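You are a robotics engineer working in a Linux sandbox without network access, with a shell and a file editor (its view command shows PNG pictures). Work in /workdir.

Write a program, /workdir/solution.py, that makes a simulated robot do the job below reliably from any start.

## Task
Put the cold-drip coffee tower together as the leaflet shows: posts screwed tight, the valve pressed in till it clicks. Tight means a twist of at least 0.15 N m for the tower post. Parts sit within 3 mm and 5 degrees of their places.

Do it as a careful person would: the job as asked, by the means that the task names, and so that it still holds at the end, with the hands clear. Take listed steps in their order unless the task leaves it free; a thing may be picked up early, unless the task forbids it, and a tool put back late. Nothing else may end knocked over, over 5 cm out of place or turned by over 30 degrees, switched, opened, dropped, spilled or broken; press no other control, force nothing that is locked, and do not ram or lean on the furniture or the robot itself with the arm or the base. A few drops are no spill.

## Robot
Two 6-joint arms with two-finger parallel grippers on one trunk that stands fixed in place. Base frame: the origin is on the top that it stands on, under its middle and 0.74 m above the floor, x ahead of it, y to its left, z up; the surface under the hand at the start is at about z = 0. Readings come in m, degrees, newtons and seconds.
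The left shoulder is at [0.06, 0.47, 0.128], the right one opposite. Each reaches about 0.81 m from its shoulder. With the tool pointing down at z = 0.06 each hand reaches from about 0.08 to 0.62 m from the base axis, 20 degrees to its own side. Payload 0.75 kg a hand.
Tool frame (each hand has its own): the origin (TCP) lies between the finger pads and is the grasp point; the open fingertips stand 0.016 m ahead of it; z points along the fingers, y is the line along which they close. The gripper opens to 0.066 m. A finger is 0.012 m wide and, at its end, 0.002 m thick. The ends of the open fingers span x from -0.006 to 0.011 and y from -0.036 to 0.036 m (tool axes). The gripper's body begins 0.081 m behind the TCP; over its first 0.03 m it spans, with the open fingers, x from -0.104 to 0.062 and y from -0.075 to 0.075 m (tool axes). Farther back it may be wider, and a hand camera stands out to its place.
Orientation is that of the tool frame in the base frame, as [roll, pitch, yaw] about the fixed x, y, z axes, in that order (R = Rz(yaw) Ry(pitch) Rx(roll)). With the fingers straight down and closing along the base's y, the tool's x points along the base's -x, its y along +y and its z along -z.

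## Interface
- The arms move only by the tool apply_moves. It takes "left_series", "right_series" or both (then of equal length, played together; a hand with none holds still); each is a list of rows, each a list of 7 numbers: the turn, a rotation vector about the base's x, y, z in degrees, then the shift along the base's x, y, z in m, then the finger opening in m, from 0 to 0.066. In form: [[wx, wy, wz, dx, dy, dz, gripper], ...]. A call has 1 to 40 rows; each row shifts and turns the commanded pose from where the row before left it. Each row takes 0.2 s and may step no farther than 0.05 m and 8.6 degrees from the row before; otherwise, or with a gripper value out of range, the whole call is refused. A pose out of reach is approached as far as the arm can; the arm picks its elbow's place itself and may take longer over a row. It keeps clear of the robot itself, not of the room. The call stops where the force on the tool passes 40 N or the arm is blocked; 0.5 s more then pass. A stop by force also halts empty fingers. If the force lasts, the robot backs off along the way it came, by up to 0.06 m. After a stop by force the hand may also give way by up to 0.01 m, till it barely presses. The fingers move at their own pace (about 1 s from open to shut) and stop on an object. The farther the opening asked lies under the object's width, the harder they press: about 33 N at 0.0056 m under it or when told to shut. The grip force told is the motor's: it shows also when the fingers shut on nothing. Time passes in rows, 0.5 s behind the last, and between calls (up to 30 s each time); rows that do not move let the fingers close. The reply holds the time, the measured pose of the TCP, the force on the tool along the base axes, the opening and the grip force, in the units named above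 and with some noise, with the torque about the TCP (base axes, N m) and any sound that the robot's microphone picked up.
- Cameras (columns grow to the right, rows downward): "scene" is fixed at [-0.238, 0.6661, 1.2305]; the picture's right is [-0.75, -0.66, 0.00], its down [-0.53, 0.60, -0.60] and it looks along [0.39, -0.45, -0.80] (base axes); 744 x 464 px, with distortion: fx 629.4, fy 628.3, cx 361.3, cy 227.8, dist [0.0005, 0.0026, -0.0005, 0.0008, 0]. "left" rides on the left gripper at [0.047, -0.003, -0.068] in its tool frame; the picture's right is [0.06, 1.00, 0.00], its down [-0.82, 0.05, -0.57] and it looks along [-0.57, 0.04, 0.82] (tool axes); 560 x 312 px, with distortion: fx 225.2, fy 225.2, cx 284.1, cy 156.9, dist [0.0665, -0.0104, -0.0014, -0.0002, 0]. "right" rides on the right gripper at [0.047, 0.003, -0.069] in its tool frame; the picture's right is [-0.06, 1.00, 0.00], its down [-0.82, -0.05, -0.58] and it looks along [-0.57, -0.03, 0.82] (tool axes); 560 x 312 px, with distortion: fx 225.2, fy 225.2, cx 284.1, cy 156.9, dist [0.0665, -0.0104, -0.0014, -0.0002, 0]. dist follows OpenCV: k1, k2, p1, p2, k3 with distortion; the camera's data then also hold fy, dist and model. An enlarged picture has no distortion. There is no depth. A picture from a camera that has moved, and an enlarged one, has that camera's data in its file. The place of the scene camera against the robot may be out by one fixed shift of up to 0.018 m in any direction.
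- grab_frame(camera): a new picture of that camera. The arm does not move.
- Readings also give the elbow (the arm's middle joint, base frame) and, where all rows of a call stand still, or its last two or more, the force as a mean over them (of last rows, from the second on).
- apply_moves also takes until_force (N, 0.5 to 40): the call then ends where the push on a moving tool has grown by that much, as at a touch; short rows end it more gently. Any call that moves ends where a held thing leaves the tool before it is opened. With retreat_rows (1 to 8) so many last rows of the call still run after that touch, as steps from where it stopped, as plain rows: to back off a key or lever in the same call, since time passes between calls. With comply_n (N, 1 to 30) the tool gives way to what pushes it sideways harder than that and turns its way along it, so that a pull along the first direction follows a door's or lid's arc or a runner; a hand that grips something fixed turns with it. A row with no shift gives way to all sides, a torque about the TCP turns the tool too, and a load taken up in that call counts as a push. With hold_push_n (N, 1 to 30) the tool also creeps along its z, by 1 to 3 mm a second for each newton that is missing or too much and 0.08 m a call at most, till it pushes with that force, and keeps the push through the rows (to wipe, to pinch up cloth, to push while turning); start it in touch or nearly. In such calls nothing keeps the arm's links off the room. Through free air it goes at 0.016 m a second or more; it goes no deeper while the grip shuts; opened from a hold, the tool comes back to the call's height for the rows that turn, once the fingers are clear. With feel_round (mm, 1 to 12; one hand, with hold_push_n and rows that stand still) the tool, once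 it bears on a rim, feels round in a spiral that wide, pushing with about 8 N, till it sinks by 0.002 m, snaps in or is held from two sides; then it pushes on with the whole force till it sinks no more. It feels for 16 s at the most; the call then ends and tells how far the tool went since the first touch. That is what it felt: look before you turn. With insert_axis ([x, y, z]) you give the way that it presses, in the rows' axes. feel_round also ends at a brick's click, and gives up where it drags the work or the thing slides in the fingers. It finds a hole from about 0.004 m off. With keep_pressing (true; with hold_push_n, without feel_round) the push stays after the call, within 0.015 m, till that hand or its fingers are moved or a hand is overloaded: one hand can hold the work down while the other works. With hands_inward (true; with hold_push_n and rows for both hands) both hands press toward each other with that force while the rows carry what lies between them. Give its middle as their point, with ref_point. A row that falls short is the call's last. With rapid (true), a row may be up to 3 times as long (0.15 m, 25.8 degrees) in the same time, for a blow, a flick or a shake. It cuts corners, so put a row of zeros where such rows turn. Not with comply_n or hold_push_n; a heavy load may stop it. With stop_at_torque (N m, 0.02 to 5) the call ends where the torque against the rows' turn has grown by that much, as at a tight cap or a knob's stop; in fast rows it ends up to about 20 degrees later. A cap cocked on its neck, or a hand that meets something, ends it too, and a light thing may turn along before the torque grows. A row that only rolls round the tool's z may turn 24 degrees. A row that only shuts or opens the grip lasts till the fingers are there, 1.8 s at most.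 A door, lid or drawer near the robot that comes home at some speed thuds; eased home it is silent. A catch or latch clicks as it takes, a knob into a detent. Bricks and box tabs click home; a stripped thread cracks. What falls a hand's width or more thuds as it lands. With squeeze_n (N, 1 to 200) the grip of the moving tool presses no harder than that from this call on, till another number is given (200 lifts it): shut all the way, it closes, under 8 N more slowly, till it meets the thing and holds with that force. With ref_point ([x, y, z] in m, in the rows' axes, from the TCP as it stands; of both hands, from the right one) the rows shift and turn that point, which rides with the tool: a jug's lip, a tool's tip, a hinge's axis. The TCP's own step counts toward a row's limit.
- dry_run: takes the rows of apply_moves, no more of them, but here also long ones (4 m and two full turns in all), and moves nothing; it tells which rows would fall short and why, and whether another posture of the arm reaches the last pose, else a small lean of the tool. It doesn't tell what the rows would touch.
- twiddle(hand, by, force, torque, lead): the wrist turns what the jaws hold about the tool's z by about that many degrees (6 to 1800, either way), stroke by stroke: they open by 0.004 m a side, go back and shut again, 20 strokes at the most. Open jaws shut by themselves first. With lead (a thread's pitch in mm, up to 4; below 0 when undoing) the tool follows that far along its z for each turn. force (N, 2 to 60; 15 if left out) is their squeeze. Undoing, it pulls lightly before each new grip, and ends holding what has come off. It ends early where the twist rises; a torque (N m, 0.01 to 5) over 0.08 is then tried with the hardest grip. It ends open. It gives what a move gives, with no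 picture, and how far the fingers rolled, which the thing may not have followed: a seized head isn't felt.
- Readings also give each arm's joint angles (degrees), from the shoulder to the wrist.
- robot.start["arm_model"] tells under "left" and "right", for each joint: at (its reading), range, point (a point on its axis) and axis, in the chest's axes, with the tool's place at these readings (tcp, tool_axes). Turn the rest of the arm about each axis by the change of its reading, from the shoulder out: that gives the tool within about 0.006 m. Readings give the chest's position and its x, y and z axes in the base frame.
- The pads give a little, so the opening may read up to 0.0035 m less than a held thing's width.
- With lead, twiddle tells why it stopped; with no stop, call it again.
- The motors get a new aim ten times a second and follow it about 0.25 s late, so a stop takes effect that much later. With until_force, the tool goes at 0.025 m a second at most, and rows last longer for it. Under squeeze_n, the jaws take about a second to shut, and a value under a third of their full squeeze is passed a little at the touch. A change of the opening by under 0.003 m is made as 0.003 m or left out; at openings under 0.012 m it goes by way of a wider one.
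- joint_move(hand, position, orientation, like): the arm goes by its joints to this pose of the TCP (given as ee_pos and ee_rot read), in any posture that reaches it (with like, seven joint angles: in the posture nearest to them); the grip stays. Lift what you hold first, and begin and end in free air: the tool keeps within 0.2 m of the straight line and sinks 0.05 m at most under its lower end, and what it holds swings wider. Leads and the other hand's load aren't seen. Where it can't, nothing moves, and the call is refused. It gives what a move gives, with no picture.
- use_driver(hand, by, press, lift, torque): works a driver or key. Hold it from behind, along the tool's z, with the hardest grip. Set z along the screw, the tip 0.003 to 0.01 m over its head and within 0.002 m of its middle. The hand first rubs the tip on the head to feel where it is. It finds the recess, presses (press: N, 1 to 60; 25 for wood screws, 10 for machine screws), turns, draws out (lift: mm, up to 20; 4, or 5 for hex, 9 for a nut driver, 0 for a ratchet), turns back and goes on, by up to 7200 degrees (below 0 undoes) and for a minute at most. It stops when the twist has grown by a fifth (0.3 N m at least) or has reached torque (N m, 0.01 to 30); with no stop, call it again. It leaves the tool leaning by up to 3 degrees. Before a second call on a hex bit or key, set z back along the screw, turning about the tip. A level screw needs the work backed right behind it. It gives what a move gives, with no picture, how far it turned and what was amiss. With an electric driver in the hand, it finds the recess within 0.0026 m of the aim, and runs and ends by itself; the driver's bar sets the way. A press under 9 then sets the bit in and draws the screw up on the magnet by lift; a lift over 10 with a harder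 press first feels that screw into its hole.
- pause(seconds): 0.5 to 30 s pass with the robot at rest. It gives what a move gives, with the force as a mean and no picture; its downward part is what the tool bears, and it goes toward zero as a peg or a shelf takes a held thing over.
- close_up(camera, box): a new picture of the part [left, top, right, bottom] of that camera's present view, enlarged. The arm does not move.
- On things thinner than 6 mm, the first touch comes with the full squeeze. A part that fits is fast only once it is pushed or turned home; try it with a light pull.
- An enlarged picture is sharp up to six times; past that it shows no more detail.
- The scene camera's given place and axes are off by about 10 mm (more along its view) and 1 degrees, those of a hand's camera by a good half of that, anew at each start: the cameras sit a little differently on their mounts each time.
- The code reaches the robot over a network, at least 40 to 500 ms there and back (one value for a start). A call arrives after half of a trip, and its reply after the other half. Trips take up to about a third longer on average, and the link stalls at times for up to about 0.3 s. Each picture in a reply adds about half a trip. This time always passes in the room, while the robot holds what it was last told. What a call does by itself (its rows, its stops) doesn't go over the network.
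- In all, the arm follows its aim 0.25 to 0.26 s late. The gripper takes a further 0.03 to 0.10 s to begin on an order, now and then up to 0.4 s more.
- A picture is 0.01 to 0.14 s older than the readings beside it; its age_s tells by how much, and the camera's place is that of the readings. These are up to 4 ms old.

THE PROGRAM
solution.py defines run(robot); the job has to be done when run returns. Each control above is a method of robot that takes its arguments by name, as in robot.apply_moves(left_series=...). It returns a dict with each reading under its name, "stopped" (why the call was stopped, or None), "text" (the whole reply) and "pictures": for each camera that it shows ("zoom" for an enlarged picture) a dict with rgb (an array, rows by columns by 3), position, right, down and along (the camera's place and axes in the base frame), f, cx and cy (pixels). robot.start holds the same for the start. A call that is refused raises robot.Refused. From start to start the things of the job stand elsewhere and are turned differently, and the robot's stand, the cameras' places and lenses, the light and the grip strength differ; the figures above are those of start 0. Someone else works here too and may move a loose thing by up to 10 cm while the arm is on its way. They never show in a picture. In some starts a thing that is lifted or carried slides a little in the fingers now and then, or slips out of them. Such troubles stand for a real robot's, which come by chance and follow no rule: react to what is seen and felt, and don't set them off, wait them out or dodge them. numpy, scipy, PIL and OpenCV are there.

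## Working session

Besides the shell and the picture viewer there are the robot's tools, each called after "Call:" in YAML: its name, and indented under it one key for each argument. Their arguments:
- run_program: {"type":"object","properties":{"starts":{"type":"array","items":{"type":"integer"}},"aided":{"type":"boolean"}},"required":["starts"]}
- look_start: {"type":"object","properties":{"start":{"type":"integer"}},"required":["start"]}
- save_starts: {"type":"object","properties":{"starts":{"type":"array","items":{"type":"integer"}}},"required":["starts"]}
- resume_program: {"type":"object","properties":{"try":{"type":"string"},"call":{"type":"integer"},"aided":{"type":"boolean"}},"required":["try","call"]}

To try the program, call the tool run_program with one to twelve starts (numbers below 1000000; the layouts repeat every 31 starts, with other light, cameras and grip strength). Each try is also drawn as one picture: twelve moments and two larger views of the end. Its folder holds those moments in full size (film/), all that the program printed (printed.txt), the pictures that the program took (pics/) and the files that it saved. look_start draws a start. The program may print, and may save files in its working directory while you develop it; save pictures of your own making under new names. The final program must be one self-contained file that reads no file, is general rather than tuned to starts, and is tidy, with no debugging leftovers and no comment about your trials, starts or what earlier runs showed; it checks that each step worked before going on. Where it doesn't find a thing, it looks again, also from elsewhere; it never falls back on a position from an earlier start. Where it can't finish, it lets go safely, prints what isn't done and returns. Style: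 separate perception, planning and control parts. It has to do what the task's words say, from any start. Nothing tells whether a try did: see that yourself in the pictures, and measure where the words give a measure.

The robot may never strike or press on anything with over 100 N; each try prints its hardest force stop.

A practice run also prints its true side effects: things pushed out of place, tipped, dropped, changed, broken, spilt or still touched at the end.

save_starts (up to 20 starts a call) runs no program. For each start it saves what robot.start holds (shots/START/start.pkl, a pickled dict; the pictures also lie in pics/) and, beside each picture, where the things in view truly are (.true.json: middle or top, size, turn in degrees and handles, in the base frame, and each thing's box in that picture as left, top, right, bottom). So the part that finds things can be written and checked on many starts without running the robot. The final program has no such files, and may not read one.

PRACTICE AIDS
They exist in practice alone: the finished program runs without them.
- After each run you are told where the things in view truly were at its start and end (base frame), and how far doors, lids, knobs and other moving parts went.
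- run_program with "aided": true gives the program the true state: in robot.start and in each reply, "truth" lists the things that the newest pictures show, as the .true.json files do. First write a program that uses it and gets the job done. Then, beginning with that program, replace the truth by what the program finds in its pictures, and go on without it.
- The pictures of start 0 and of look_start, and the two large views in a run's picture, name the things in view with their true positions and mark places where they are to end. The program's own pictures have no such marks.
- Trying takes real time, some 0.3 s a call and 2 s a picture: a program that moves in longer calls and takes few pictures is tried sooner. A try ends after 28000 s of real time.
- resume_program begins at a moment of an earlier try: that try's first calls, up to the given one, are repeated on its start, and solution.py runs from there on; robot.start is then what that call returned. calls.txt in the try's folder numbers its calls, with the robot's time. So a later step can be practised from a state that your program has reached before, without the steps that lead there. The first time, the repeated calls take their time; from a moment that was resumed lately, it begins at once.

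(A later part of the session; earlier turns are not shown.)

```bash
cd /workdir && cat src/12_parts.py src/54_grasps.py src/56_errands.py; cat dev/hook.py | head -150
```

```text
STUDS = [(-72, 0), (72, 0), (0, 62)]
THREAD = 4 * 2 * np.pi      # 5 mm of an M8 thread


def shelf(name, wood, middle):
    body = [(sx * x, sy * y) for x, y in ((35, 28), (88, 18)) for sx in (-1, 1) for sy in (-1, 1)]
    return Shape(name, [prism(wood, body, (0, 12), rounded=5), box(wood, (-16, 16), (28, 78), (0, 12), rounded=5),
                        *middle, *(spot(PLAIN, 4.6, 12.02, at) for at in STUDS)])


def bowl(name, material, hollow):
    return Shape(name, [Lathe(material, [(0, 0), (21.3, 0), (22.8, 1.5), (22.8, 7), (29, 7), (29, 20), *hollow])])


BASE = Shape("base", [
    box(SLATE, (-95, 95), (-53, 80), (0, 24), rounded=4),
    Lathe(BRASS, [(42, 24), (45, 24), (45, 30), (42, 30), (42, 24)]),
    *(Lathe(WALNUT, [(0, 24), (11, 24), (11, 124), (4, 124, BRASS), (4, 145), (3, 146), (0, 146)], at) for at in STUDS)])
CARAFE = Shape("carafe", [Lathe(GLASS, [(0, 0), (41, 0), (41, 37.5), (27, 57), (27, 72), (25, 72), (25, 56),
                                        (39, 37), (39, 5), (0, 5)])])
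FUNNEL = bowl("funnel", BLACK, [(4.5, 12.8), (4.5, 1), (0, 1)])
DARK_SHELF = shelf("dark shelf", WALNUT, [spot(PLAIN, 20, 12.02)])
POST = Shape("post", [Lathe(BRASS, [(0, 0), (11, 0), (11, 14, WALNUT), (11, 86), (4, 86, BRASS), (4, 99),
                                    (3, 100), (0, 100)])], WALNUT)
CUP = Shape("cup", [Lathe(GLASS, [(0, 0), (17.5, 0), (19, 1.5), (19, 18), (27, 18), (27, 74), (25, 74),
                                  (25, 21.5), (17, 21.5), (17, 3), (0, 3)])])
STONE = Shape("filter stone", [Lathe(CLAY, [(0, 0), (23, 0), (23, 5), (3, 5, PLAIN), (3, 30), (6, 30, STEEL),
                                            (6, 43), (0, 43)])])
DISH = bowl("sprinkler dish", STEEL, [(0, 12)])
PALE_SHELF = shelf("pale shelf", MAPLE, [spot(BRASS, 27, 12.02), spot(PLAIN, 12.8, 12.04)])
VALVE = Shape("valve", [Lathe(BRASS, [(0, 0), (2, 0), (5, 8), (5, 12), (11.3, 12), (12.5, 13.2), (12.5, 24), (24, 24),
                                      (24, 40), (16.8, 40), (16.8, 29), (0, 29)])])
FLASK = Shape("flask", [Lathe(GLASS, [(0, 0), (15, 0), (15.8, 0.8), (15.8, 11), (37.5, 11), (38, 11.5), (38, 49.5),
                                      (27, 64.5), (27, 80), (25, 80), (25, 64), (36, 49), (36, 13), (13.5, 13),
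                                      (13.5, 2), (0, 2)])])
LID = Shape("lid", [Lathe(WALNUT, [(0, 0), (20, 0), (22.8, 3), (22.8, 8), (28, 8), (28, 12.2), (27.2, 13),
                                   (9, 13, BRASS), (9, 27.2), (7.7, 28.5), (0, 28.5)])])


@dataclass(frozen=True)
class Pinch:
    """A place at which a part can be taken, in millimetres; the fingertips go `reach` past it."""
    height: float
    width: float
    reach: float = 5
    at: tuple = (0, 0)
    yaws: tuple = tuple(range(0, 360, 15))
    cost: float = 0.0
    on_pad: float = 2       # where along the tool's x the pads meet the part


SHELF_PINCHES = [Pinch(8, 56, 4, (-26, 0), (0, 180), 0.2), Pinch(8, 56, 4, (26, 0), (0, 180), 0.2),
                 Pinch(8, 32, 4, (0, 43), (90, 270)), Pinch(8, 32, 4, (0, 62), (90, 270), 0.7)]
PINCHES = {
    CARAFE: [Pinch(64, 54, 6)],
    FUNNEL: [Pinch(14, 58)],
    DARK_SHELF: SHELF_PINCHES,
    POST: [Pinch(74, 22, 8, on_pad=0), Pinch(50, 22, 8, cost=1.5, on_pad=0)],
    CUP: [Pinch(64, 54, 7), Pinch(40, 54, 7, cost=1.5)],
    STONE: [Pinch(38.5, 12, 4)],
    DISH: [Pinch(14, 58)],
    PALE_SHELF: SHELF_PINCHES,
    VALVE: [Pinch(33, 48)],
    FLASK: [Pinch(73, 54)],
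    LID: [Pinch(23, 18, 4), Pinch(10.5, 56, 3, cost=2)],
}
STANDOFF = 45 * MM
DROP_COST = 150         # for each metre that a part is let fall
CRAMPED_COST = 4        # for taking a part with the fingers barely wider than it


@dataclass(frozen=True)
class Grasp:
    """A way to hold a part: the tool leans about the line between the pads, away from the part's axis."""
    pinch: Pinch
    lean: float
    yaw: float

    @property
    def width(self):
        return self.pinch.width * MM

    @property
    def opening(self):
        return min(self.width + 14 * MM, FULLY_OPEN)

    @property
    def release(self):
        return self.width + 6 * MM

    @property
    def point(self):
        return np.array([*self.pinch.at, self.pinch.height]) * MM

    def tool(self):
        """The tool's pose in the part's axes."""
        return (shift(*self.point) @ turn(Z, self.yaw * DEG) @ turn(Y, (180 - self.lean) * DEG)
                @ shift(-self.pinch.on_pad * MM, 0, self.pinch.reach * MM - FINGERTIP))


@functools.cache
def grasps_of(shape):
    """All the grasps that the open hand can come to, along its own axis, without touching the part."""
    grasps = []
    for pinch, lean in itertools.product(PINCHES[shape], range(-170, 181, 10)):
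        for yaws in [pinch.yaws] if shape.round else [(yaw,) for yaw in pinch.yaws]:
            grasp = Grasp(pinch, lean, yaws[0])
            hand = np.vstack([part.skin for part in (GRIPPER_BODY, *fingers(grasp.opening))])
            hand = np.vstack([hand - back * UP for back in (0, 0.015, 0.03)])
            if shape.distance(carry(grasp.tool, hand[length(hand) < 0.15])).min() > 2 * MM:
                grasps += [Grasp(pinch, lean, yaw) for yaw in yaws]
    return grasps


def levelled(shape, pose):
    """A round part's pose, spun about its axis so that its y is level."""
    if not shape.round or abs(pose[Z, Z]) > 0.995:
        return pose
    return pose @ turn(Z, np.arctan2(pose[Z, Y], pose[Z, X]))


def way_costs(room, tools, opening, taking, rise=0.03):
    """The cost of working at each tool pose and of rising from it; in taking, also of coming along its axis."""
    slant = np.arccos(np.clip(-tools[:, Z, Z], -1, 1))
    costs = np.where(slant < 75 * DEG, (slant / (40 * DEG)) ** 2, np.inf)
    ways = [(tools, 1), (shift(z=rise) @ tools, 0.3)]
    if taking:
        costs += np.where(np.abs(tools[:, Z, Y]) < 0.6, 10 * tools[:, Z, Y] ** 2, np.inf)
        ways += [(tools @ shift(z=-back), 0.15) for back in (STANDOFF, STANDOFF / 2)]
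    for way, weight in ways:
        rows = np.flatnonzero(np.isfinite(costs))
        costs[rows] += weight * room.cost(way[rows], opening)
    return costs


def by_pinch(shape):
    """A shape's grasps, pinch by pinch: one of them, and the tool poses of all."""
    for _, grasps in itertools.groupby(grasps_of(shape), lambda grasp: grasp.pinch):
        grasps = list(grasps)
        yield grasps[0], np.array([grasp.tool for grasp in grasps])


def taking_costs(room, shape, pose):
    """The cost of each of a shape's grasps, for taking it from this pose."""
    costs = []
    for grasp, tools in by_pinch(shape):
        cost = way_costs(room, pose @ tools, grasp.opening, True)
        cramped = ~np.isfinite(cost)
        cost[cramped] = CRAMPED_COST + way_costs(room, pose @ tools[cramped], grasp.release, True)
        costs.append(cost + grasp.pinch.cost / 2)
    return np.concatenate(costs)


def best_of_like(shape, costs):
    """For each grasp, the least cost among those that hold the part alike; more if there is little choice."""
    if not shape.round:
        return costs
    alike = costs.reshape(-1, len(Pinch.yaws))
    return np.repeat(alike.min(axis=1) + 2 / np.maximum(np.isfinite(alike).sum(axis=1), 1) ** 2, len(Pinch.yaws))


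@dataclass(frozen=True)
class Seat:
    """Where a part is let go: a pose on its support (None for the table), into which it goes by `depth`."""
    support: object
    local: np.ndarray
    depth: float
    drops: tuple = (0.0,)       # the heights from which it may fall into place
    twist: float = 0.0          # how far it is turned clockwise before it is let go
    proud: float = 0.0          # how much deeper it goes when it is screwed or pressed home

    @property
    def entry(self):
        """The height over the seat from which a part is lined up."""
        return self.depth + 0.012

    @property
    def twists(self):
        return [turn(Z, -twist) for twist in {0, self.twist / 2, self.twist}]

    def pose(self, world):
        return world.pose(self.support) @ self.local

    def takes(self, world, thing, drop=0.0):
        """Whether the thing is in this seat, or the drop above it."""
        error = nudge_between(shift(z=drop) @ self.pose(world), world.pose(thing), thing.shape.round)
        level = -self.proud - 6 * MM < error[Z] < min(3.5 * MM, self.depth / 2)
        return level and length(error[:2]) < 5 * MM and length(error[3:]) < 5 * DEG


def setting_costs(room, goals, hold, grasp, seat):
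    """The cost of letting go at goals on a seat, with the tool at `hold` in the part's axes; a row for each drop."""
    return np.array([DROP_COST * drop + grasp.pinch.cost / 2 + np.mean(
        [way_costs(room, shift(z=drop) @ goals @ twist @ hold, grasp.release, False, max(seat.entry - drop, 0.03))
         for twist in seat.twists], axis=0) for drop in seat.drops])


def seating_costs(room, shape, pose, seat):
    """The cost of each of a shape's grasps, for putting it on the seat, which is at this pose."""
    costs = [setting_costs(room, pose, tools, grasp, seat).min(axis=0) for grasp, tools in by_pinch(shape)]
    return best_of_like(shape, np.concatenate(costs))


def placements(room, thing, grasp, pose, seat):
    """The poses, best first, at which a held thing can be let go on the seat, spun any way that is alike."""
    goals = pose @ turn(Z, np.arange(0, 360 if thing.shape.round else 1, 7.5) * DEG)
    costs = setting_costs(room, goals, inverse(thing.local), grasp, seat).ravel()
    goals = np.concatenate([shift(z=drop) @ goals for drop in seat.drops])
    return goals[np.argsort(costs)[:np.isfinite(costs).sum()]]


@dataclass(frozen=True)
class Stroke:
    """A way to turn a standing post: come to it by `entry`, change to `grasp`, and swing about the post."""
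    entry: Grasp
    grasp: Grasp
    back: float         # how far it can swing counterclockwise from the grasp's yaw
    sweep: float        # and then clockwise
    cost: float


TURNING_PINCHES = [PINCHES[POST][0], PINCHES[POST][1], Pinch(26, 22, 8, on_pad=0)]


def best_stroke(room, pose):
    """The stroke that gets most turning done. The pose of the post must not be spun."""
    yaw = bearing(room.hand, pose[:3, 3]) / DEG
    entries = [Grasp(TURNING_PINCHES[0], lean, yaw) for lean in range(0, 70, 10)]
    costs = way_costs(room, pose @ np.array([entry.tool for entry in entries]), entries[0].opening, True)
    entry, spins = entries[costs.argmin()], np.arange(-165, 166, 5) * DEG
    strokes = [Stroke(entry, entry, 0, 0, np.inf)]
    for pinch, lean in itertools.product(TURNING_PINCHES, (0, 15, 25, 35, 45, 55)):
        grasp = Grasp(pinch, lean, yaw)
        if (lean > 0 and pinch is TURNING_PINCHES[-1]) or strokes[-1].sweep > 1.5 * np.pi:
            continue
        tools = pose @ turn(Z, spins) @ grasp.tool
        q = room.flaws.readings(tools)
        steady = np.append(np.abs(np.diff(q, axis=0)).max(axis=1) < 15 * DEG, True)
        runs, _ = ndimage.label(np.isfinite(room.cost(tools, grasp.opening) + strain(q, -2 * DEG)) & steady)
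        free = spins[(runs == runs[len(spins) // 2]) & (runs > 0)]
        if len(free) > 6:
            cost = costs.min() + 2 * np.pi / np.ptp(free) + lean / 40 + pinch.cost / 10
            strokes.append(Stroke(entry, grasp, free.max(), np.ptp(free), cost))
    return min(strokes, key=lambda stroke: stroke.cost)


POKING_EDGE = np.array([8 * MM, 0, FINGERTIP])


def best_poke(room, point):
    """The cost and the tool pose for pressing down in a hollow round the point, with the shut fingers."""
    choices = itertools.product(np.arange(0, 61, 5) * DEG, np.arange(-45, 46, 15) * DEG, np.array([-4, 0, 4, 8]) * MM)
    lean, aside, beyond = np.array(list(choices)).T
    tools = (shift(*point) @ turn(Z, bearing(room.hand, point) + aside) @ shift(beyond) @ turn(Y, np.pi - lean)
             @ shift(*-POKING_EDGE))
    costs = way_costs(room, shift(z=5 * MM) @ tools, 0, False) + 0.1 * np.abs(aside) + 100 * np.abs(beyond + 2 * MM)
    return costs.min(), tools[costs.argmin()]
@dataclass(eq=False)
class Errand:
    """A hand takes a thing by a grasp and sets it on a seat."""
    cost: float
    hand: str
    thing: Thing
    grasp: Grasp
    seat: Seat


DETOUR_COST = 4.5


def rests(world, thing):
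    """Seats on free parts of the table, at the most upright attitude in which the thing rests safely."""
    shape = thing.shape
    spots = np.array(list(itertools.product(np.arange(0.13, 0.52, 0.02), np.arange(-0.4, 0.41, 0.02), [0.01])))
    others = FIXTURES + [(other.shape, world.pose(other)) for other in world.placed() if other is not thing]
    space = np.min([other.distance(carry(inverse(pose), spots)) for other, pose in others], axis=0) - shape.radius
    chosen = []
    for k in np.argsort(0.03 * length(spots - [0.3, 0, 0]) - np.minimum(space, 0.06)):
        if space[k] > 0.01 and all(length(spots[k] - other) > 0.1 for other in chosen):
            chosen.append(spots[k])
    ways = attitudes(shape, [resting_tilts(shape)[shape is VALVE]])[::4]
    return [Seat(None, shift(*spot[:2]) @ way, 0.01) for spot in chosen[:10 if len(ways) == 1 else 5] for way in ways]


def dislikes(failures, hand, shape):
    """An extra cost for each of a shape's grasps that is like one that has failed."""
    turns = np.array([grasp.tool[:3, :3] for grasp in grasps_of(shape)])
    unlike = [3 - np.sum(turns * errand.grasp.tool[:3, :3], axis=(1, 2))
              for errand in failures if errand.hand == hand and errand.thing.shape is shape]
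    return sum(0.3 + 1.5 * np.exp(-5 * difference) for difference in unlike)


class Dispatcher:
    """Chooses by which hand and grasp, and by way of which rest on the table, a part gets to its seat."""

    def __init__(self, world, rooms, shape, seat):
        self.world, self.rooms, self.shape, self.seat = world, rooms, shape, seat
        self.seating = self._setting(seat)

    def _setting(self, seat):
        return {hand: seating_costs(room, self.shape, seat.pose(self.world), seat) for hand, room in self.rooms.items()}

    def _taking(self, pose):
        return {hand: taking_costs(room, self.shape, levelled(self.shape, pose)) for hand, room in self.rooms.items()}

    def _onward(self, rest):
        return min((costs + self.seating[hand]).min() for hand, costs in self._taking(rest.local).items())

    def _best(self, thing, taking, seat, setting, extra=0):
        costs = np.array([taking[hand] + setting[hand] for hand in HANDS]) + extra
        row, column = np.unravel_index(costs.argmin(), costs.shape)
        return Errand(costs[row, column], HANDS[row], thing, grasps_of(self.shape)[column], seat)

    def errand(self, thing, failures):
        """The best errand for a thing that lies about; its cost is infinite if there is none."""
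        taking = {hand: costs + dislikes(failures, hand, self.shape)
                  for hand, costs in self._taking(self.world.pose(thing)).items()}
        best = self._best(thing, taking, self.seat, self.seating)
        least = sum(min(costs.min() for costs in part.values()) for part in (taking, self.seating))
        for rest in rests(self.world, thing):
            if best.cost > least + DETOUR_COST and np.isfinite(onward := self._onward(rest)):
                detour = self._best(thing, taking, rest, self._setting(rest), onward + DETOUR_COST)
                best = min(best, detour, key=lambda errand: errand.cost)
        return best

    def ways_down(self, thing, grasp):
        """The rests on which a held thing can be put down, best first."""
        column, options = grasps_of(self.shape).index(grasp), []
        for rest in rests(self.world, thing):
            cost = seating_costs(self.rooms[thing.bearer], self.shape, rest.local, rest)[column]
            if np.isfinite(cost):
                options.append((cost + min(self._onward(rest), 30), rest))
        return [rest for _, rest in sorted(options, key=lambda option: option[0])]


# ---------------- development hook (not part of the final program)
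import pickle,time,io,os,traceback,sys
np.set_printoptions(precision=1,suppress=True,linewidth=200)
_T0=time.time(); _LOG=open('log.txt','w'); _S=dict(calls=0,clock=0,truth={},shots=0,world=None,rec=[],tcall=0,pics={})
def log(*a): print(f"[{_S['calls']} {_S['clock']:.0f}s {time.time()-_T0:.0f}]",*a,file=_LOG,flush=True)
_N={'coffee tower base':BASE,'coffee carafe':CARAFE,'carafe funnel':FUNNEL,'dark tower shelf':DARK_SHELF,'pale tower shelf':PALE_SHELF,'grounds cup':CUP,'filter stone':STONE,'sprinkler dish':DISH,'water flask':FLASK,'flask lid':LID,'tower post':POST,'drip valve':VALVE}
_call=Link.call
def _c(self,control,**k):
    t=time.time(); _S['calls']+=1
    r=_call(self,control,**k); _S['tcall']+=time.time()-t
    _S['clock']=r.get('clock',_S['clock'])
    if r.get('truth'):
        _S['truth']=r['truth']; tr=_S.setdefault('tr',{}); w=_S['world']
        held=[t.shape for t in w.things if t.bearer in HANDS] if w else []
        for t in r['truth']:
            if 'centre' not in t: continue
            c=np.array(t['centre']); L=tr.setdefault(t['name'],[]); nmax=3 if t['name']=='tower post' else 1
            d=[length(c-x) for x in L]
            if not L or (len(L)<nmax and min(d)>.02): L.append(c); continue
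            k=int(np.argmin(d))
            if nmax>1 and min(d)>.003:
                seen=[np.array(u['centre']) for u in r['truth'] if u['name']==t['name']]; free=[j for j in range(len(L)) if min(length(L[j]-x) for x in seen)>.003]
                if free: k=min(free,key=lambda j:d[j])
            if d[k]>.003:
                if _N.get(t['name']) not in held: log('MOVED',t['name'],L[k]*1000,'->',c*1000,'tilt',t.get('tilt'),'yaw',t.get('yaw'))
                L[k]=c
    extra=[l for l in r['text'].split('\n') if l and not l.startswith(('clock','left','right','chest'))] if control!='close_up' else []
    if 'out of reach' in r['text']: extra=[r['text'][:400]]
    if r['stopped'] or extra: log('   REPLY',control,r['stopped'],extra)
    return r
Link.call=_c
_cmd=Arm.command
def _cm(self,aims,**o):
    try: _cmd(self,aims,**o)
    finally:
        r=self.link.reading; h=self.hand
        _S['rec'].append(dict(call=_S['calls'],hand=h,aim=self.aim.copy(),q=self.q.copy(),sides=self.sides.copy(),rows=len(aims),grip=self.grip,opening=self.opening,force=r[h+'_force'],torque=r[h+'_ft_torque'],gf=r[h+'_grasp_force'],corr=self.lag.correction.copy()))
Arm.command=_cm
def _terr(w,t):
    c=carry(w.pose(t),t.shape.centre[None])[0]; e=[(length(c-u['centre']),u) for u in _S['truth'] if _N.get(u['name']) is t.shape]
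    if not e: return ''
    u=min(e,key=lambda x:x[0])[1]; return f"err{(c-u['centre'])*1000} tilt {tilt_of(w.pose(t))/DEG:.1f}/{u['tilt']}"
_ms=match_shape
def match_shape(*a):
    m=_ms(*a); _S['match']=m; _S['args']=a; return m
_ob=World._observe
def _o(self,shot,thing):
    _S['match']=None; _S['misfit']=None; v=_ob(self,shot,thing); m=_S['match']
    if m is not None and shot.n in _S['pics']:
        a=_S['args']; _S['pics'][shot.n]['obs'].append(dict(shape=a[1].name,guess=a[2],spread=a[3],blockers=[(s.name,T) for s,T in a[4]],pose=m.pose,verdict=v,held=thing.bearer in HANDS,support=m.support))
    if m is not None: shot.__dict__.setdefault('notes',[]).append((thing.shape,m.pose,v,f"{thing.shape.name[:6]}:{ {True:'Y',False:'N',None:'?'}[v]} {m.support:.2f}/{m.share:.2f}"+(f"/{_S['misfit']:.0f}" if _S['misfit'] is not None else '')))
    return v
World._observe=_o
_add=Estimate.add
def _a(self,s,limit):
    r=_add(self,s,limit); _S['misfit']=s.misfit; return r
Estimate.add=_a
def _draw(w,shot):
    notes=shot.__dict__.get('notes',[]); v=shot.view; k=1 if v.size[0]>700 else 1.5
    im=cv2.resize(v.rgb[:,:,::-1],None,fx=k,fy=k,interpolation=cv2.INTER_CUBIC)
    for s,T,ok,_ in notes:
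        e,_=visible_edges(v,s,T,[],6)
        for u in v.project(carry(T,e.points)): cv2.circle(im,tuple(int(round(a*8)) for a in (u+.5)*k-.5),6,{True:(0,255,0),False:(0,0,255),None:(255,0,255)}[ok],-1,cv2.LINE_AA,3)
    cv2.imwrite(f"v{shot.n:03d}_{shot.name}.jpg",im)
_sh=World._shot
def _s(self,name,pic):
    s=_sh(self,name,pic); s.n=_S['calls']; _S['world']=self
    _S['pics'][s.n]=dict(name=name,pic={**pic,'rgb':cv2.imencode('.png',pic['rgb'])[1]},white=s.view.white,reading={k:v for k,v in self.link.reading.items() if k!='pictures'},truth=_S['truth'],obs=[])
    return s
World._shot=_s
_rv=World.review
def _r(self,shot,first=()):
    n=len(shot.__dict__.get('notes',[])); t=time.time(); v=_rv(self,shot,first)
    log('   shot',shot.name,f'f{shot.view.focal:.0f} {time.time()-t:.1f}s',', '.join(x[3] for x in shot.__dict__.get('notes',[])[n:]),'|',*[_terr(self,t) for t in list(first)[:1]]); _draw(self,shot); return v
World.review=_r
_of=World.observe_fingers
def _f(self,shot):
    _S['misfit']=None; v=_of(self,shot); m=_S['match']; log('   fingers',v,m and round(m.support,2),_S['misfit'] and round(_S['misfit'])); return v
World.observe_fingers=_f
def _wrap(cls,name,after=None,before=None):
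    f=getattr(cls,name)
    def g(self,*a,**k):
        if before: before(self,*a,**k)
        r=f(self,*a,**k)
        if after: after(self,r,*a,**k)
        return r
    setattr(cls,name,g)
def _things(w):
    for t in w.things: log('     ',t.shape.name,carry(w.pose(t),t.shape.centre[None])[0]*1000 if w.root(t).known else 'LOST',_terr(w,t) if w.root(t).known else '')
_wrap(World,'find',lambda w,r,*a,**k:log('find; lost:',[t.shape.name for t in w.lost()]))
_wrap(World,'disown',before=lambda w,t:log('DISOWN',t.shape.name))
def _tb(): return [(*t['centre'][:2],t['yaw']) for t in _S['truth'] if t['name']=='coffee tower base']
def _gl(h,r,tool,speed=0,free=True):
    e=nudge_between(tool,h.tool); R=h.world.link.reading; log('      glide','' if free else 'touch',e[:3]*1000,e[3:]/DEG,'F',R[h.name+'_force'],'T',R[h.name+'_ft_torque'],'z %.1f'%(h.tool[2,3]*1000))
_wrap(Hand,'glide',_gl)
_wrap(Hand,'travel',lambda h,r,q,*a:log('      travel',h.name,q/DEG,'err',(tool_pose(h.name,h.arm.q)-tool_pose(h.name,q))[:3,3]*1000))
_wrap(Hand,'take',lambda h,r,t,g:log('  taken, opening',h.arm.opening),lambda h,t,g:log('  take',h.name,t.shape.name,g.pinch.height,g.pinch.at,'lean',g.lean,'yaw',g.yaw))
def _ins(h,r,*a):
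    e=nudge_between(inverse(h.grasp.tool)@shift(*h.grasp.point),h.held.local@shift(*h.grasp.point),h.held.shape.round); log('  in hand',e[:3]*1000,e[3:]/DEG)
_wrap(Hand,'inspect',_ins)
_wrap(Hand,'lower',lambda h,r,g,*a:log('  lowered to %.1f'%(h.height_over(g)*1000)))
_wrap(Hand,'swing',lambda h,r,ax,a,*k:log('      swing %.0f twist %.3f'%(a/DEG,h.arm.twist),'base',_tb(),'F',h.world.link.reading[h.name+'_force'],'off',(inverse(ax)@h.tool@shift(z=.008))[:3,3]*1000))
_wrap(Hand,'screw',before=lambda h,p,k,*a:log('  screw',h.name,'entry',k.entry.lean,'pinch',k.grasp.pinch.height,'lean',k.grasp.lean,'back %.0f sweep %.0f'%(k.back/DEG,k.sweep/DEG)))
_wrap(Hand,'press',before=lambda h,t,T:log('  press',h.name,'slant %.0f'%(180-tilt_of(T)/DEG)))
_wrap(Builder,'screw',before=lambda b,t,*a:save_state(b,'screw'))
_wrap(Builder,'press',before=lambda b,t:save_state(b,'press'))
_wrap(Arm,'set_grip',lambda a,r,o,**k:log('      grip',round(o*1000,1),'->',a.opening*1000,a.link.reading[a.hand+'_grasp_force']))
class _P(pickle.Pickler):
    def persistent_id(s,o):
        if isinstance(o,Link): return 'link'
        if isinstance(o,(type,Shape)):
            for k,v in globals().items():
                if v is o and (isinstance(o,Shape) or o.__module__==Link.__module__): return k
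def save_state(b,tag):
    buf=io.BytesIO(); _P(buf).dump(b); open(f"state_{_S['calls']}.pkl",'wb').write(buf.getvalue()); log('STATE',tag)
def load_state(path,link):
    class U(pickle.Unpickler):
        def persistent_load(s,k): return link if k=='link' else globals()[k]
    _S['calls']=int(path.split('_')[-1][:-4]); return U(io.BytesIO(path_bytes(path))).load()
def path_bytes(p): return open(p,'rb').read()
def _sv(b,r,*a):
    w=b.world; _S['truth']=w.link.robot.start.get('truth',[]); _things(w)
    for h in HANDS: log(h,'offsets',w.flaws[h].offsets.value/DEG,'foot',w.flaws[h].foot.unknown.value*1000,'cam',w.cameras[h].unknown.value*1000)
_wrap(Scout,'survey',_sv)
_wrap(Builder,'recover',before=lambda b,step:save_state(b,'recover'))
_wrap(Scout,'search',lambda s,r:log('search done; missing',[t.shape.name for t in s.missing()]) if _S.pop('srch',0) else 0,lambda s:(log('SEARCH',[t.shape.name for t in s.missing()]),_S.update(srch=1)) if s.missing() else 0)
_wrap(World,'lose',before=lambda w,t:log('LOSE',t.shape.name))
def _ck(b,r,t,seat,*a):
    e=nudge_between(seat.pose(b.world),b.world.pose(t),t.shape.round) if t.known else np.zeros(6); log('  CHECK',t.shape.name,r,e[:3]*1000,e[3:]/DEG)
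_wrap(Builder,'check',_ck)
_wrap(Arm,'strain_toward',lambda a,r,q:log('      strain',(tool_pose(a.hand,a.q)-tool_pose(a.hand,q))[:3,3]*1000,a.link.reading[a.hand+'_force']))
def _tk(seat,r,w,t,drop=0):
    e=nudge_between(seat.pose(w),w.pose(t),t.shape.round); log('   takes',r,e[:3]*1000,e[3:]/DEG,'drop',drop)
_wrap(Seat,'takes',_tk)
_wrap(Dispatcher,'errand',lambda d,e,*a:log('  errand %.1f'%e.cost,e.hand,e.grasp.lean,'direct' if e.seat.support else f'RELAY {e.seat.local[:2,3]}'))
_wrap(Hand,'look_on',lambda h,r,t,s:log('  LOOKED ON',_terr(h.world,t),'support',_terr(h.world,s)),lambda h,t,s:log('  look on',_terr(h.world,t)))
_wrap(World,'reconsider',lambda w,r,sh,t:log('RECONSIDERED',t.shape.name,_terr(w,t)),lambda w,sh,t:log('reconsider',_terr(w,t)))
_wrap(World,'verify',lambda w,r,sh,t:log('   verify' if r and w.root(t).unknown is _S['u'] else '   VERIFY',r,'' if w.root(t).unknown is _S['u'] else 'FOLLOWED',_terr(w,w.root(t))),lambda w,sh,t:_S.update(u=w.root(t).unknown))
_wrap(Hand,'put_down',before=lambda h,r:log('  PUT DOWN',r.local[:2,3]*1000))
_print=print
def print(*a,**k):
    if 'file' not in k: _print(f"[{_S['calls']}]",*a); log('PRINT',*a); e=sys.exc_info()[1]; e is not None and not isinstance(e,Trouble) and log(traceback.format_exc())
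    else: _print(*a,**k)
_wrap(Builder,'install',before=lambda b,step:save_state(b,f'step {STEPS.index(step)} {step.shape.name}'))
_run=run
def run(robot):
    try: (globals().get('dev_run') or _run)(robot)
    except Exception: log(traceback.format_exc()); print(traceback.format_exc()[-700:])
    finally:
        pickle.dump(_S['rec'],open('rec.pkl','wb')); pickle.dump(_S['pics'],open('pics.pkl','wb')); print(f"real {time.time()-_T0:.0f}s, in calls {_S['tcall']:.0f}s, calls {_S['calls']}, cwd {os.getcwd()}")
```

```bash
cd /workdir && awk -F'[][ ]' '$2>=495 && $2<=560' runs/027_start33/log.txt | cut -c1-230 | head -120
```

```text
[495 800s 810]       glide  [ 1.  -0.3  0.7] [-0.1 -0.2 -0. ] F [-3.8, 5.0, -4.4] T [-0.13, -0.08, -0.03] z 264.3
[496 800s 811]    shot left f785 0.5s post:Y 0.77/0.92/1, base:? 0.92/0.13, dark s:Y 0.68/0.32/1, funnel:? 0.70/0.07, carafe:? 1.00/0.05 | err[-2.5  3.1  0.1] tilt 0.1/0
[497 800s 812]    shot scene f2748 0.2s post:? 0.68/0.25, base:? 0.87/0.15, dark s:Y 0.75/0.50/5, post:Y 0.70/0.91/2, funnel:? 0.88/0.12 | err[-2.6  3.2  0.1] tilt 0.1/0
[497 800s 812]    takes True [ 0.1 -0.1 -5. ] [-0.  -0.1 -0. ] drop 0
[497 800s 812]   CHECK post True [ 0.1 -0.1 -5. ] [-0.  -0.1 -0. ]
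[497 800s 813] STATE step 6 cup
[497 800s 814]   errand 3.3 right 50 direct
[498 806s 817]       travel left [ 30. -52. 150.   0.  45.   0.] err [-2.7 -0.3 -0.5]
[498 806s 817]   take right cup 64 (0, 0) lean 50 yaw 330
[499 807s 817]       grip 66.0 -> 66.0 0.1
[500 811s 819]       travel right [ 47.1   1.7 120.1 -61.5  59.6 106.5] err [ 1.  -4.6 -2.3]
[501 811s 819]    shot right f434 0.1s cup:Y 0.87/0.81/2 | err[3.6 4.5 0. ] tilt 0.0/0
[501 811s 819]    fingers False 0.23 None
[502 814s 821]       glide  [ 0.3 -2.3  0.8] [-0.2  0.2 -0.7] F [-4.6, -3.4, 0.6] T [-0.09, 0.03, -0.13] z 101.1
[503 815s 821]       glide  [-0.2  0.4  0.8] [-0.2 -0.2 -0.1] F [2.6, 2.1, 1.5] T [-0.06, 0.01, -0.11] z 101.1
[504 815s 822]    shot right f434 0.2s cup:Y 0.88/0.81/2 | err[3.5 4.8 0.1] tilt 0.0/0
[505 817s 822]       glide  [ 0.1 -0.4 -1. ] [0.3 0.  0.1] F [-4.1, -2.3, 1.7] T [-0.1, 0.02, -0.15] z 80.7
[506 817s 823]    shot right f405 0.0s cup:Y 0.90/0.81/2 | err[3.2 4.9 0.1] tilt 0.0/0
[507 819s 824]       glide touch [ 0.5 -0.5 -0.5] [ 0.2 -0.   0.1] F [-4.5, -3.3, 1.4] T [-0.1, 0.02, -0.18] z 70.9
[508 821s 825]       grip 0 -> 52.900000000000006 33.2
[508 821s 825]   taken, opening 0.0529
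[509 822s 826]       glide  [-0.6  0.6  0.2] [0.1 0.1 0.4] F [-0.2, -0.5, -5.0] T [0.09, -0.03, 0.15] z 111.4
[510 822s 826]    shot right f367 0.1s cup:Y 0.83/0.83/1 | err[2.2 5.  0.7] tilt 0.0/0
[510 822s 826]   in hand [ 0.3  0.  -1.4] [ 0.1 -0.2 -0.1]
[511 829s 831]       travel right [72.8 19.9 58.8  2.6 52.8 -6.5] err [-3.4 -1.1  3. ]
[512 829s 832]    shot right f365 0.2s cup:Y 0.82/0.80/3, pale s:Y 0.72/0.77/1, post:Y 0.74/0.42/0 | err[-2.6  4.  -0.4] tilt 2.7/1
[512 829s 832]   in hand [-0.   0.3  1.3] [ 0.   3.3 -0. ]
[513 830s 833]       glide  [ 1.8 -0.9 -1.6] [-0.3  0.1 -0.1] F [2.3, 10.2, 3.4] T [-0.2, 0.01, 0.01] z 322.8
[514 834s 835]       glide  [ 0.9  0.7 -1.7] [-0.2  0.  -0.2] F [1.3, 1.4, 2.6] T [-0.19, 0.03, 0.02] z 214.8
[515 834s 836]    shot right f373 0.9s cup:Y 0.75/0.85/4, dark s:? 0.71/0.22, pale s:Y 0.74/1.00/1, post:Y 0.89/0.29/2, post:? 0.97/0.22, post:Y 0.66/0.85/10 | err[-1.3  8.4  1.4] tilt 4.4/4
[515 834s 836]   in hand [-2.1 -0.1  1.8] [-0.1 -1.3  0.1]
[516 834s 839]    shot scene f2611 2.0s dark s:Y 0.66/0.70/10, cup:N 0.94/0.90/230, base:Y 0.87/0.29/16, post:Y 0.75/0.43/3, post:Y 0.88/0.91/1, post:Y 0.73/0.91/7, valve:Y 0.97/0.54/4, funnel:? 0.88/0.12 | err[-1.2  8.7  1.5] til
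[516 834s 839]    verify True  err[-2.3  3.1  0. ] tilt 0.1/0
[516 834s 840]    verify True  err[-2.3  3.1  0. ] tilt 0.1/0
[517 837s 841]       glide  [ 1.2  0.9 -0.1] [-0.  -0.1  0.4] F [-1.9, -7.7, -3.2] T [0.18, 0.03, 0.02] z 211.0
[518 838s 842]       glide  [1.7 0.4 0.8] [ 0.1 -0.  -0. ] F [3.3, 7.8, 1.1] T [-0.09, 0.03, 0.03] z 211.9
[519 839s 843]       glide  [1.2 0.4 0.9] [ 0.1 -0.1 -0.1] F [1.9, 4.6, -1.0] T [0.08, 0.02, 0.02] z 212.0
[520 840s 844]       glide  [-1.4 -0.1 -1.5] [-0.1 -0.  -0. ] F [3.1, 8.3, 0.5] T [-0.2, 0.05, -0.02] z 209.5
[521 841s 844]       glide  [-0.4  0.7  1.9] [ 0.1  0.2 -0. ] F [-0.9, -1.0, -4.2] T [0.15, -0.07, 0.01] z 213.0
[522 842s 845]       glide touch [ 1.1 -0.7  0.3] [-0.1 -0.3  0.1] F [2.3, 7.6, 1.3] T [-0.17, 0.07, -0.01] z 210.2
[523 843s 846]       glide touch [ 0.1 -0.3  0.9] [ 0.3 -0.1 -0.1] F [0.4, -1.5, 5.1] T [-0.23, 0.12, 0.02] z 207.9
[524 844s 847]       glide touch [0.5 0.5 3.9] [ 0.5 -0.1 -0.1] F [0.8, 0.2, 5.0] T [-0.33, 0.16, 0.04] z 207.9
[525 846s 849]       glide touch [ 0.8  2.4 11.4] [ 1.4 -0.5 -0.2] F [1.7, 1.3, 9.5] T [-0.31, 0.02, 0.0] z 207.4
[525 846s 849]   lowered to 17.5
[526 846s 851]    shot right f365 1.3s cup:Y 0.84/0.84/1, dark s:Y 0.81/0.27/3, pale s:Y 0.80/1.00/0, post:Y 0.85/0.28/2, post:Y 0.90/0.28/4, post:Y 0.67/0.79/18 | err[-0.8  9.2  0.3] tilt 2.1/2
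[526 846s 851]   in hand [-2.4 -0.1  2.6] [-0.4  2.4  0.5]
[526 846s 851]    takes False [ 0.3  0.8 17.5] [-2.   0.8 -0. ] drop 0.0
[527 847s 853]       glide  [-1.2 -0.3 -0.6] [-0.2  0.2  0.2] F [-0.8, -0.6, -4.4] T [0.13, -0.09, -0.01] z 211.2
[528 849s 854]       glide  [-0.2 -0.9  0.6] [ 0.1  0.1 -0.3] F [2.4, 8.7, 0.6] T [-0.2, -0.01, 0.04] z 216.2
[529 849s 855]    shot right f367 0.4s cup:Y 0.83/0.84/0, dark s:? 0.75/0.25, pale s:Y 0.74/1.00/1, post:Y 0.87/0.30/1, post:? 0.84/0.23, post:Y 0.67/0.90/6 | err[-0.8  9.5  0.3] tilt 0.1/0
[529 849s 855]   in hand [-2.2 -0.1  2.6] [-0.4  2.4  0.5]
[530 849s 857]    shot scene f2588 0.7s dark s:Y 0.67/0.70/3, cup:N 0.92/0.90/328, base:Y 0.82/0.29/11, post:Y 0.76/0.43/5, post:Y 0.87/0.91/1, post:Y 0.73/0.91/4, valve:Y 0.94/0.57/6, funnel:? 0.90/0.12 | err[-0.8  9.5  0.4] tilt
[530 849s 857]   look on err[-0.8  9.5  0.4] tilt 0.1/0
[531 854s 860]       travel left [-64.8 -35.6 121.8  -1.5  60.    1.3] err [-0.6 -4.3  1.3]
[532 856s 861]       grip 66.0 -> 65.5 0.0
[533 856s 863]    shot left f506 0.7s dark s:Y 0.74/0.41/5, cup:N 0.91/0.88/186, post:Y 0.90/0.37/7, post:Y 0.90/0.69/6, post:Y 0.84/0.91/10, filter:Y 0.86/0.36/1, valve:Y 0.98/0.31/1, funnel:? 0.10/0.07, lid:Y 0.83/0.49/7, flask:
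[534 860s 866]       travel left [ 30. -52. 150.   0.  45.   0.] err [-0.4 -0.6  2.8]
[534 860s 866]   LOOKED ON err[-0.7  9.6  0.7] tilt 0.2/0 support err[-3.2  2.6  1. ] tilt 0.1/0
[534 860s 866]    verify True  err[-2.4  3.3  0.1] tilt 0.1/0
[535 862s 867]       glide  [-0.5 -1.2 -0.9] [-0.2 -0.4  0.3] F [-0.7, -0.2, 1.0] T [-0.02, -0.05, 0.01] z 210.1
[536 863s 868]       glide  [-0.8  1.  -0.2] [-0.   0.3 -0.1] F [-2.1, -7.0, -2.2] T [0.12, -0.06, -0.01] z 210.7
[537 864s 869]       glide  [ 1.3 -0.8 -0.5] [ 0.2 -0.1  0. ] F [1.3, 9.5, 0.1] T [-0.19, -0.02, 0.01] z 210.4
[538 865s 870]       glide  [ 1.3  0.1 -1.5] [ 0.  -0.2  0.1] F [-2.4, -7.9, -2.0] T [0.13, -0.04, -0.02] z 209.4
[539 866s 870]       glide  [-0.3  0.9  0.7] [-0.1  0.1  0. ] F [-0.4, -0.3, -5.3] T [0.17, -0.01, -0.02] z 211.7
[540 867s 871]       glide touch [-0.5  0.1  0.4] [ 0.3 -0.   0.1] F [2.6, 9.2, -0.2] T [-0.21, 0.05, 0.02] z 209.1
[541 868s 872]       glide touch [0.1 0.1 2.5] [ 0.2 -0.1 -0.1] F [-1.4, -3.2, 3.6] T [-0.17, 0.17, 0.04] z 208.2
[542 869s 874]       glide touch [0.2 1.5 5.3] [ 0.5 -0.2  0. ] F [-0.7, 0.2, 4.7] T [-0.29, 0.15, 0.05] z 208.0
[543 871s 877]       glide touch [ 1.8  3.5 12.7] [ 2.  -0.3 -0.2] F [1.3, 4.6, 12.3] T [-0.17, 0.11, 0.03] z 207.4
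[543 871s 877]   lowered to 17.8
[544 871s 878]    shot right f369 0.5s cup:Y 0.72/0.71/5, dark s:Y 0.80/0.26/4, pale s:Y 0.77/1.00/2, post:Y 0.93/0.27/1, post:? 0.94/0.25, post:Y 0.70/0.82/10 | err[-0.1 10.5  0.1] tilt 4.6/2
[544 871s 878]   in hand [-3.4 -0.4  5.4] [-0.  9.  0.]
[544 871s 878]    takes False [ 2.3  1.3 17.3] [-4.6  0.5 -0. ] drop 0.0
[545 872s 880]       glide  [ 1.4 -1.1 -2.4] [ 0.1 -0.  -0.4] F [0.6, -0.8, -3.5] T [0.1, -0.01, -0.02] z 209.6
[546 874s 881]       glide  [-1.2  1.1  1.4] [0.  0.2 0.1] F [3.2, 7.1, -0.2] T [-0.13, 0.04, 0.03] z 216.5
[547 874s 882]    shot right f358 0.6s cup:Y 0.78/0.70/2, dark s:? 0.76/0.16, pale s:Y 0.77/1.00/1, post:Y 0.97/0.29/1, post:? 1.00/0.20, post:Y 0.72/0.89/4 | err[-0.8 10.3  1.5] tilt 2.4/3
[547 874s 882]   in hand [-2.9 -0.6  4.1] [-1.   7.2  1.2]
[548 874s 885]    shot scene f2611 1.3s dark s:Y 0.67/0.70/6, cup:N 0.94/0.91/338, base:Y 0.85/0.28/11, post:Y 0.78/0.43/3, post:Y 0.87/0.91/1, post:Y 0.72/0.91/4, valve:Y 0.96/0.53/3, funnel:? 0.89/0.12 | err[-0.8 10.3  1.5] tilt
[548 874s 885]    verify True  err[-2.3  3.2  0. ] tilt 0.1/0
[548 874s 885]    verify True  err[-2.3  3.2  0. ] tilt 0.1/0
[549 877s 887]       glide  [-0.   0.9 -1.2] [ 0.   0.3 -0. ] F [-1.4, -5.8, -1.7] T [0.12, 0.05, -0.06] z 209.1
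[550 878s 888]       glide  [-1.2 -0.7  1.5] [-0.1 -0.4  0.2] F [2.2, 6.6, -0.9] T [0.11, -0.08, 0.01] z 211.8
[551 879s 889]       glide  [1.4 0.9 0.5] [0.2 0.1 0. ] F [-3.0, -7.2, -2.4] T [0.08, -0.03, 0.01] z 210.8
[552 880s 890]       glide  [ 0.2 -0.8  1.2] [-0.3 -0.1 -0.1] F [1.6, 5.8, -1.9] T [0.16, -0.06, -0.01] z 211.5
[553 881s 891]       glide  [-0.1  0.5  1. ] [ 0.2  0.  -0.1] F [0.4, -0.1, 3.0] T [-0.17, 0.07, 0.01] z 211.3
[554 882s 892]       glide touch [-0.3 -0.1  0.3] [ 0.3 -0.  -0. ] F [0.6, 1.5, 1.5] T [-0.2, 0.08, 0.02] z 208.6
[555 883s 893]       glide touch [0.  0.3 2.7] [ 0.5 -0.2 -0.1] F [0.1, -0.4, 5.7] T [-0.09, 0.17, 0.0] z 208.0
[556 884s 894]       glide touch [-0.   0.4  5.6] [ 0.5 -0.2 -0.1] F [0.8, -0.9, 6.7] T [-0.25, 0.17, -0.02] z 208.0
[557 886s 897]       glide touch [ 0.5  1.5 13.3] [ 1.9 -0.5 -0.2] F [0.1, 1.3, 9.0] T [-0.23, 0.03, 0.04] z 207.6
[557 886s 897]   lowered to 18.8
[558 886s 898]    shot right f362 0.5s cup:Y 0.75/0.70/0, dark s:Y 0.83/0.25/5, pale s:Y 0.71/0.94/0, post:Y 0.87/0.29/1, post:? 0.97/0.24, post:Y 0.75/0.90/6 | err[-0.2  9.9  1.7] tilt 0.6/1
[558 886s 898]   in hand [-3.  -0.6  4.3] [-1.3  9.8  1.5]
[558 886s 898]    takes False [ 2.   1.4 18.8] [-0.5  0.5 -0. ] drop 0.0
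[559 888s 900]       glide  [ 0.2 -1.3  0. ] [0.  0.  0.2] F [0.3, -0.4, -3.3] T [0.04, -0.01, 0.03] z 210.9
[560 889s 900]       glide  [ 0.2  0.1 -0.6] [ 0.  -0.2  0.2] F [2.8, 7.7, -0.2] T [-0.23, 0.03, 0.02] z 214.1
```

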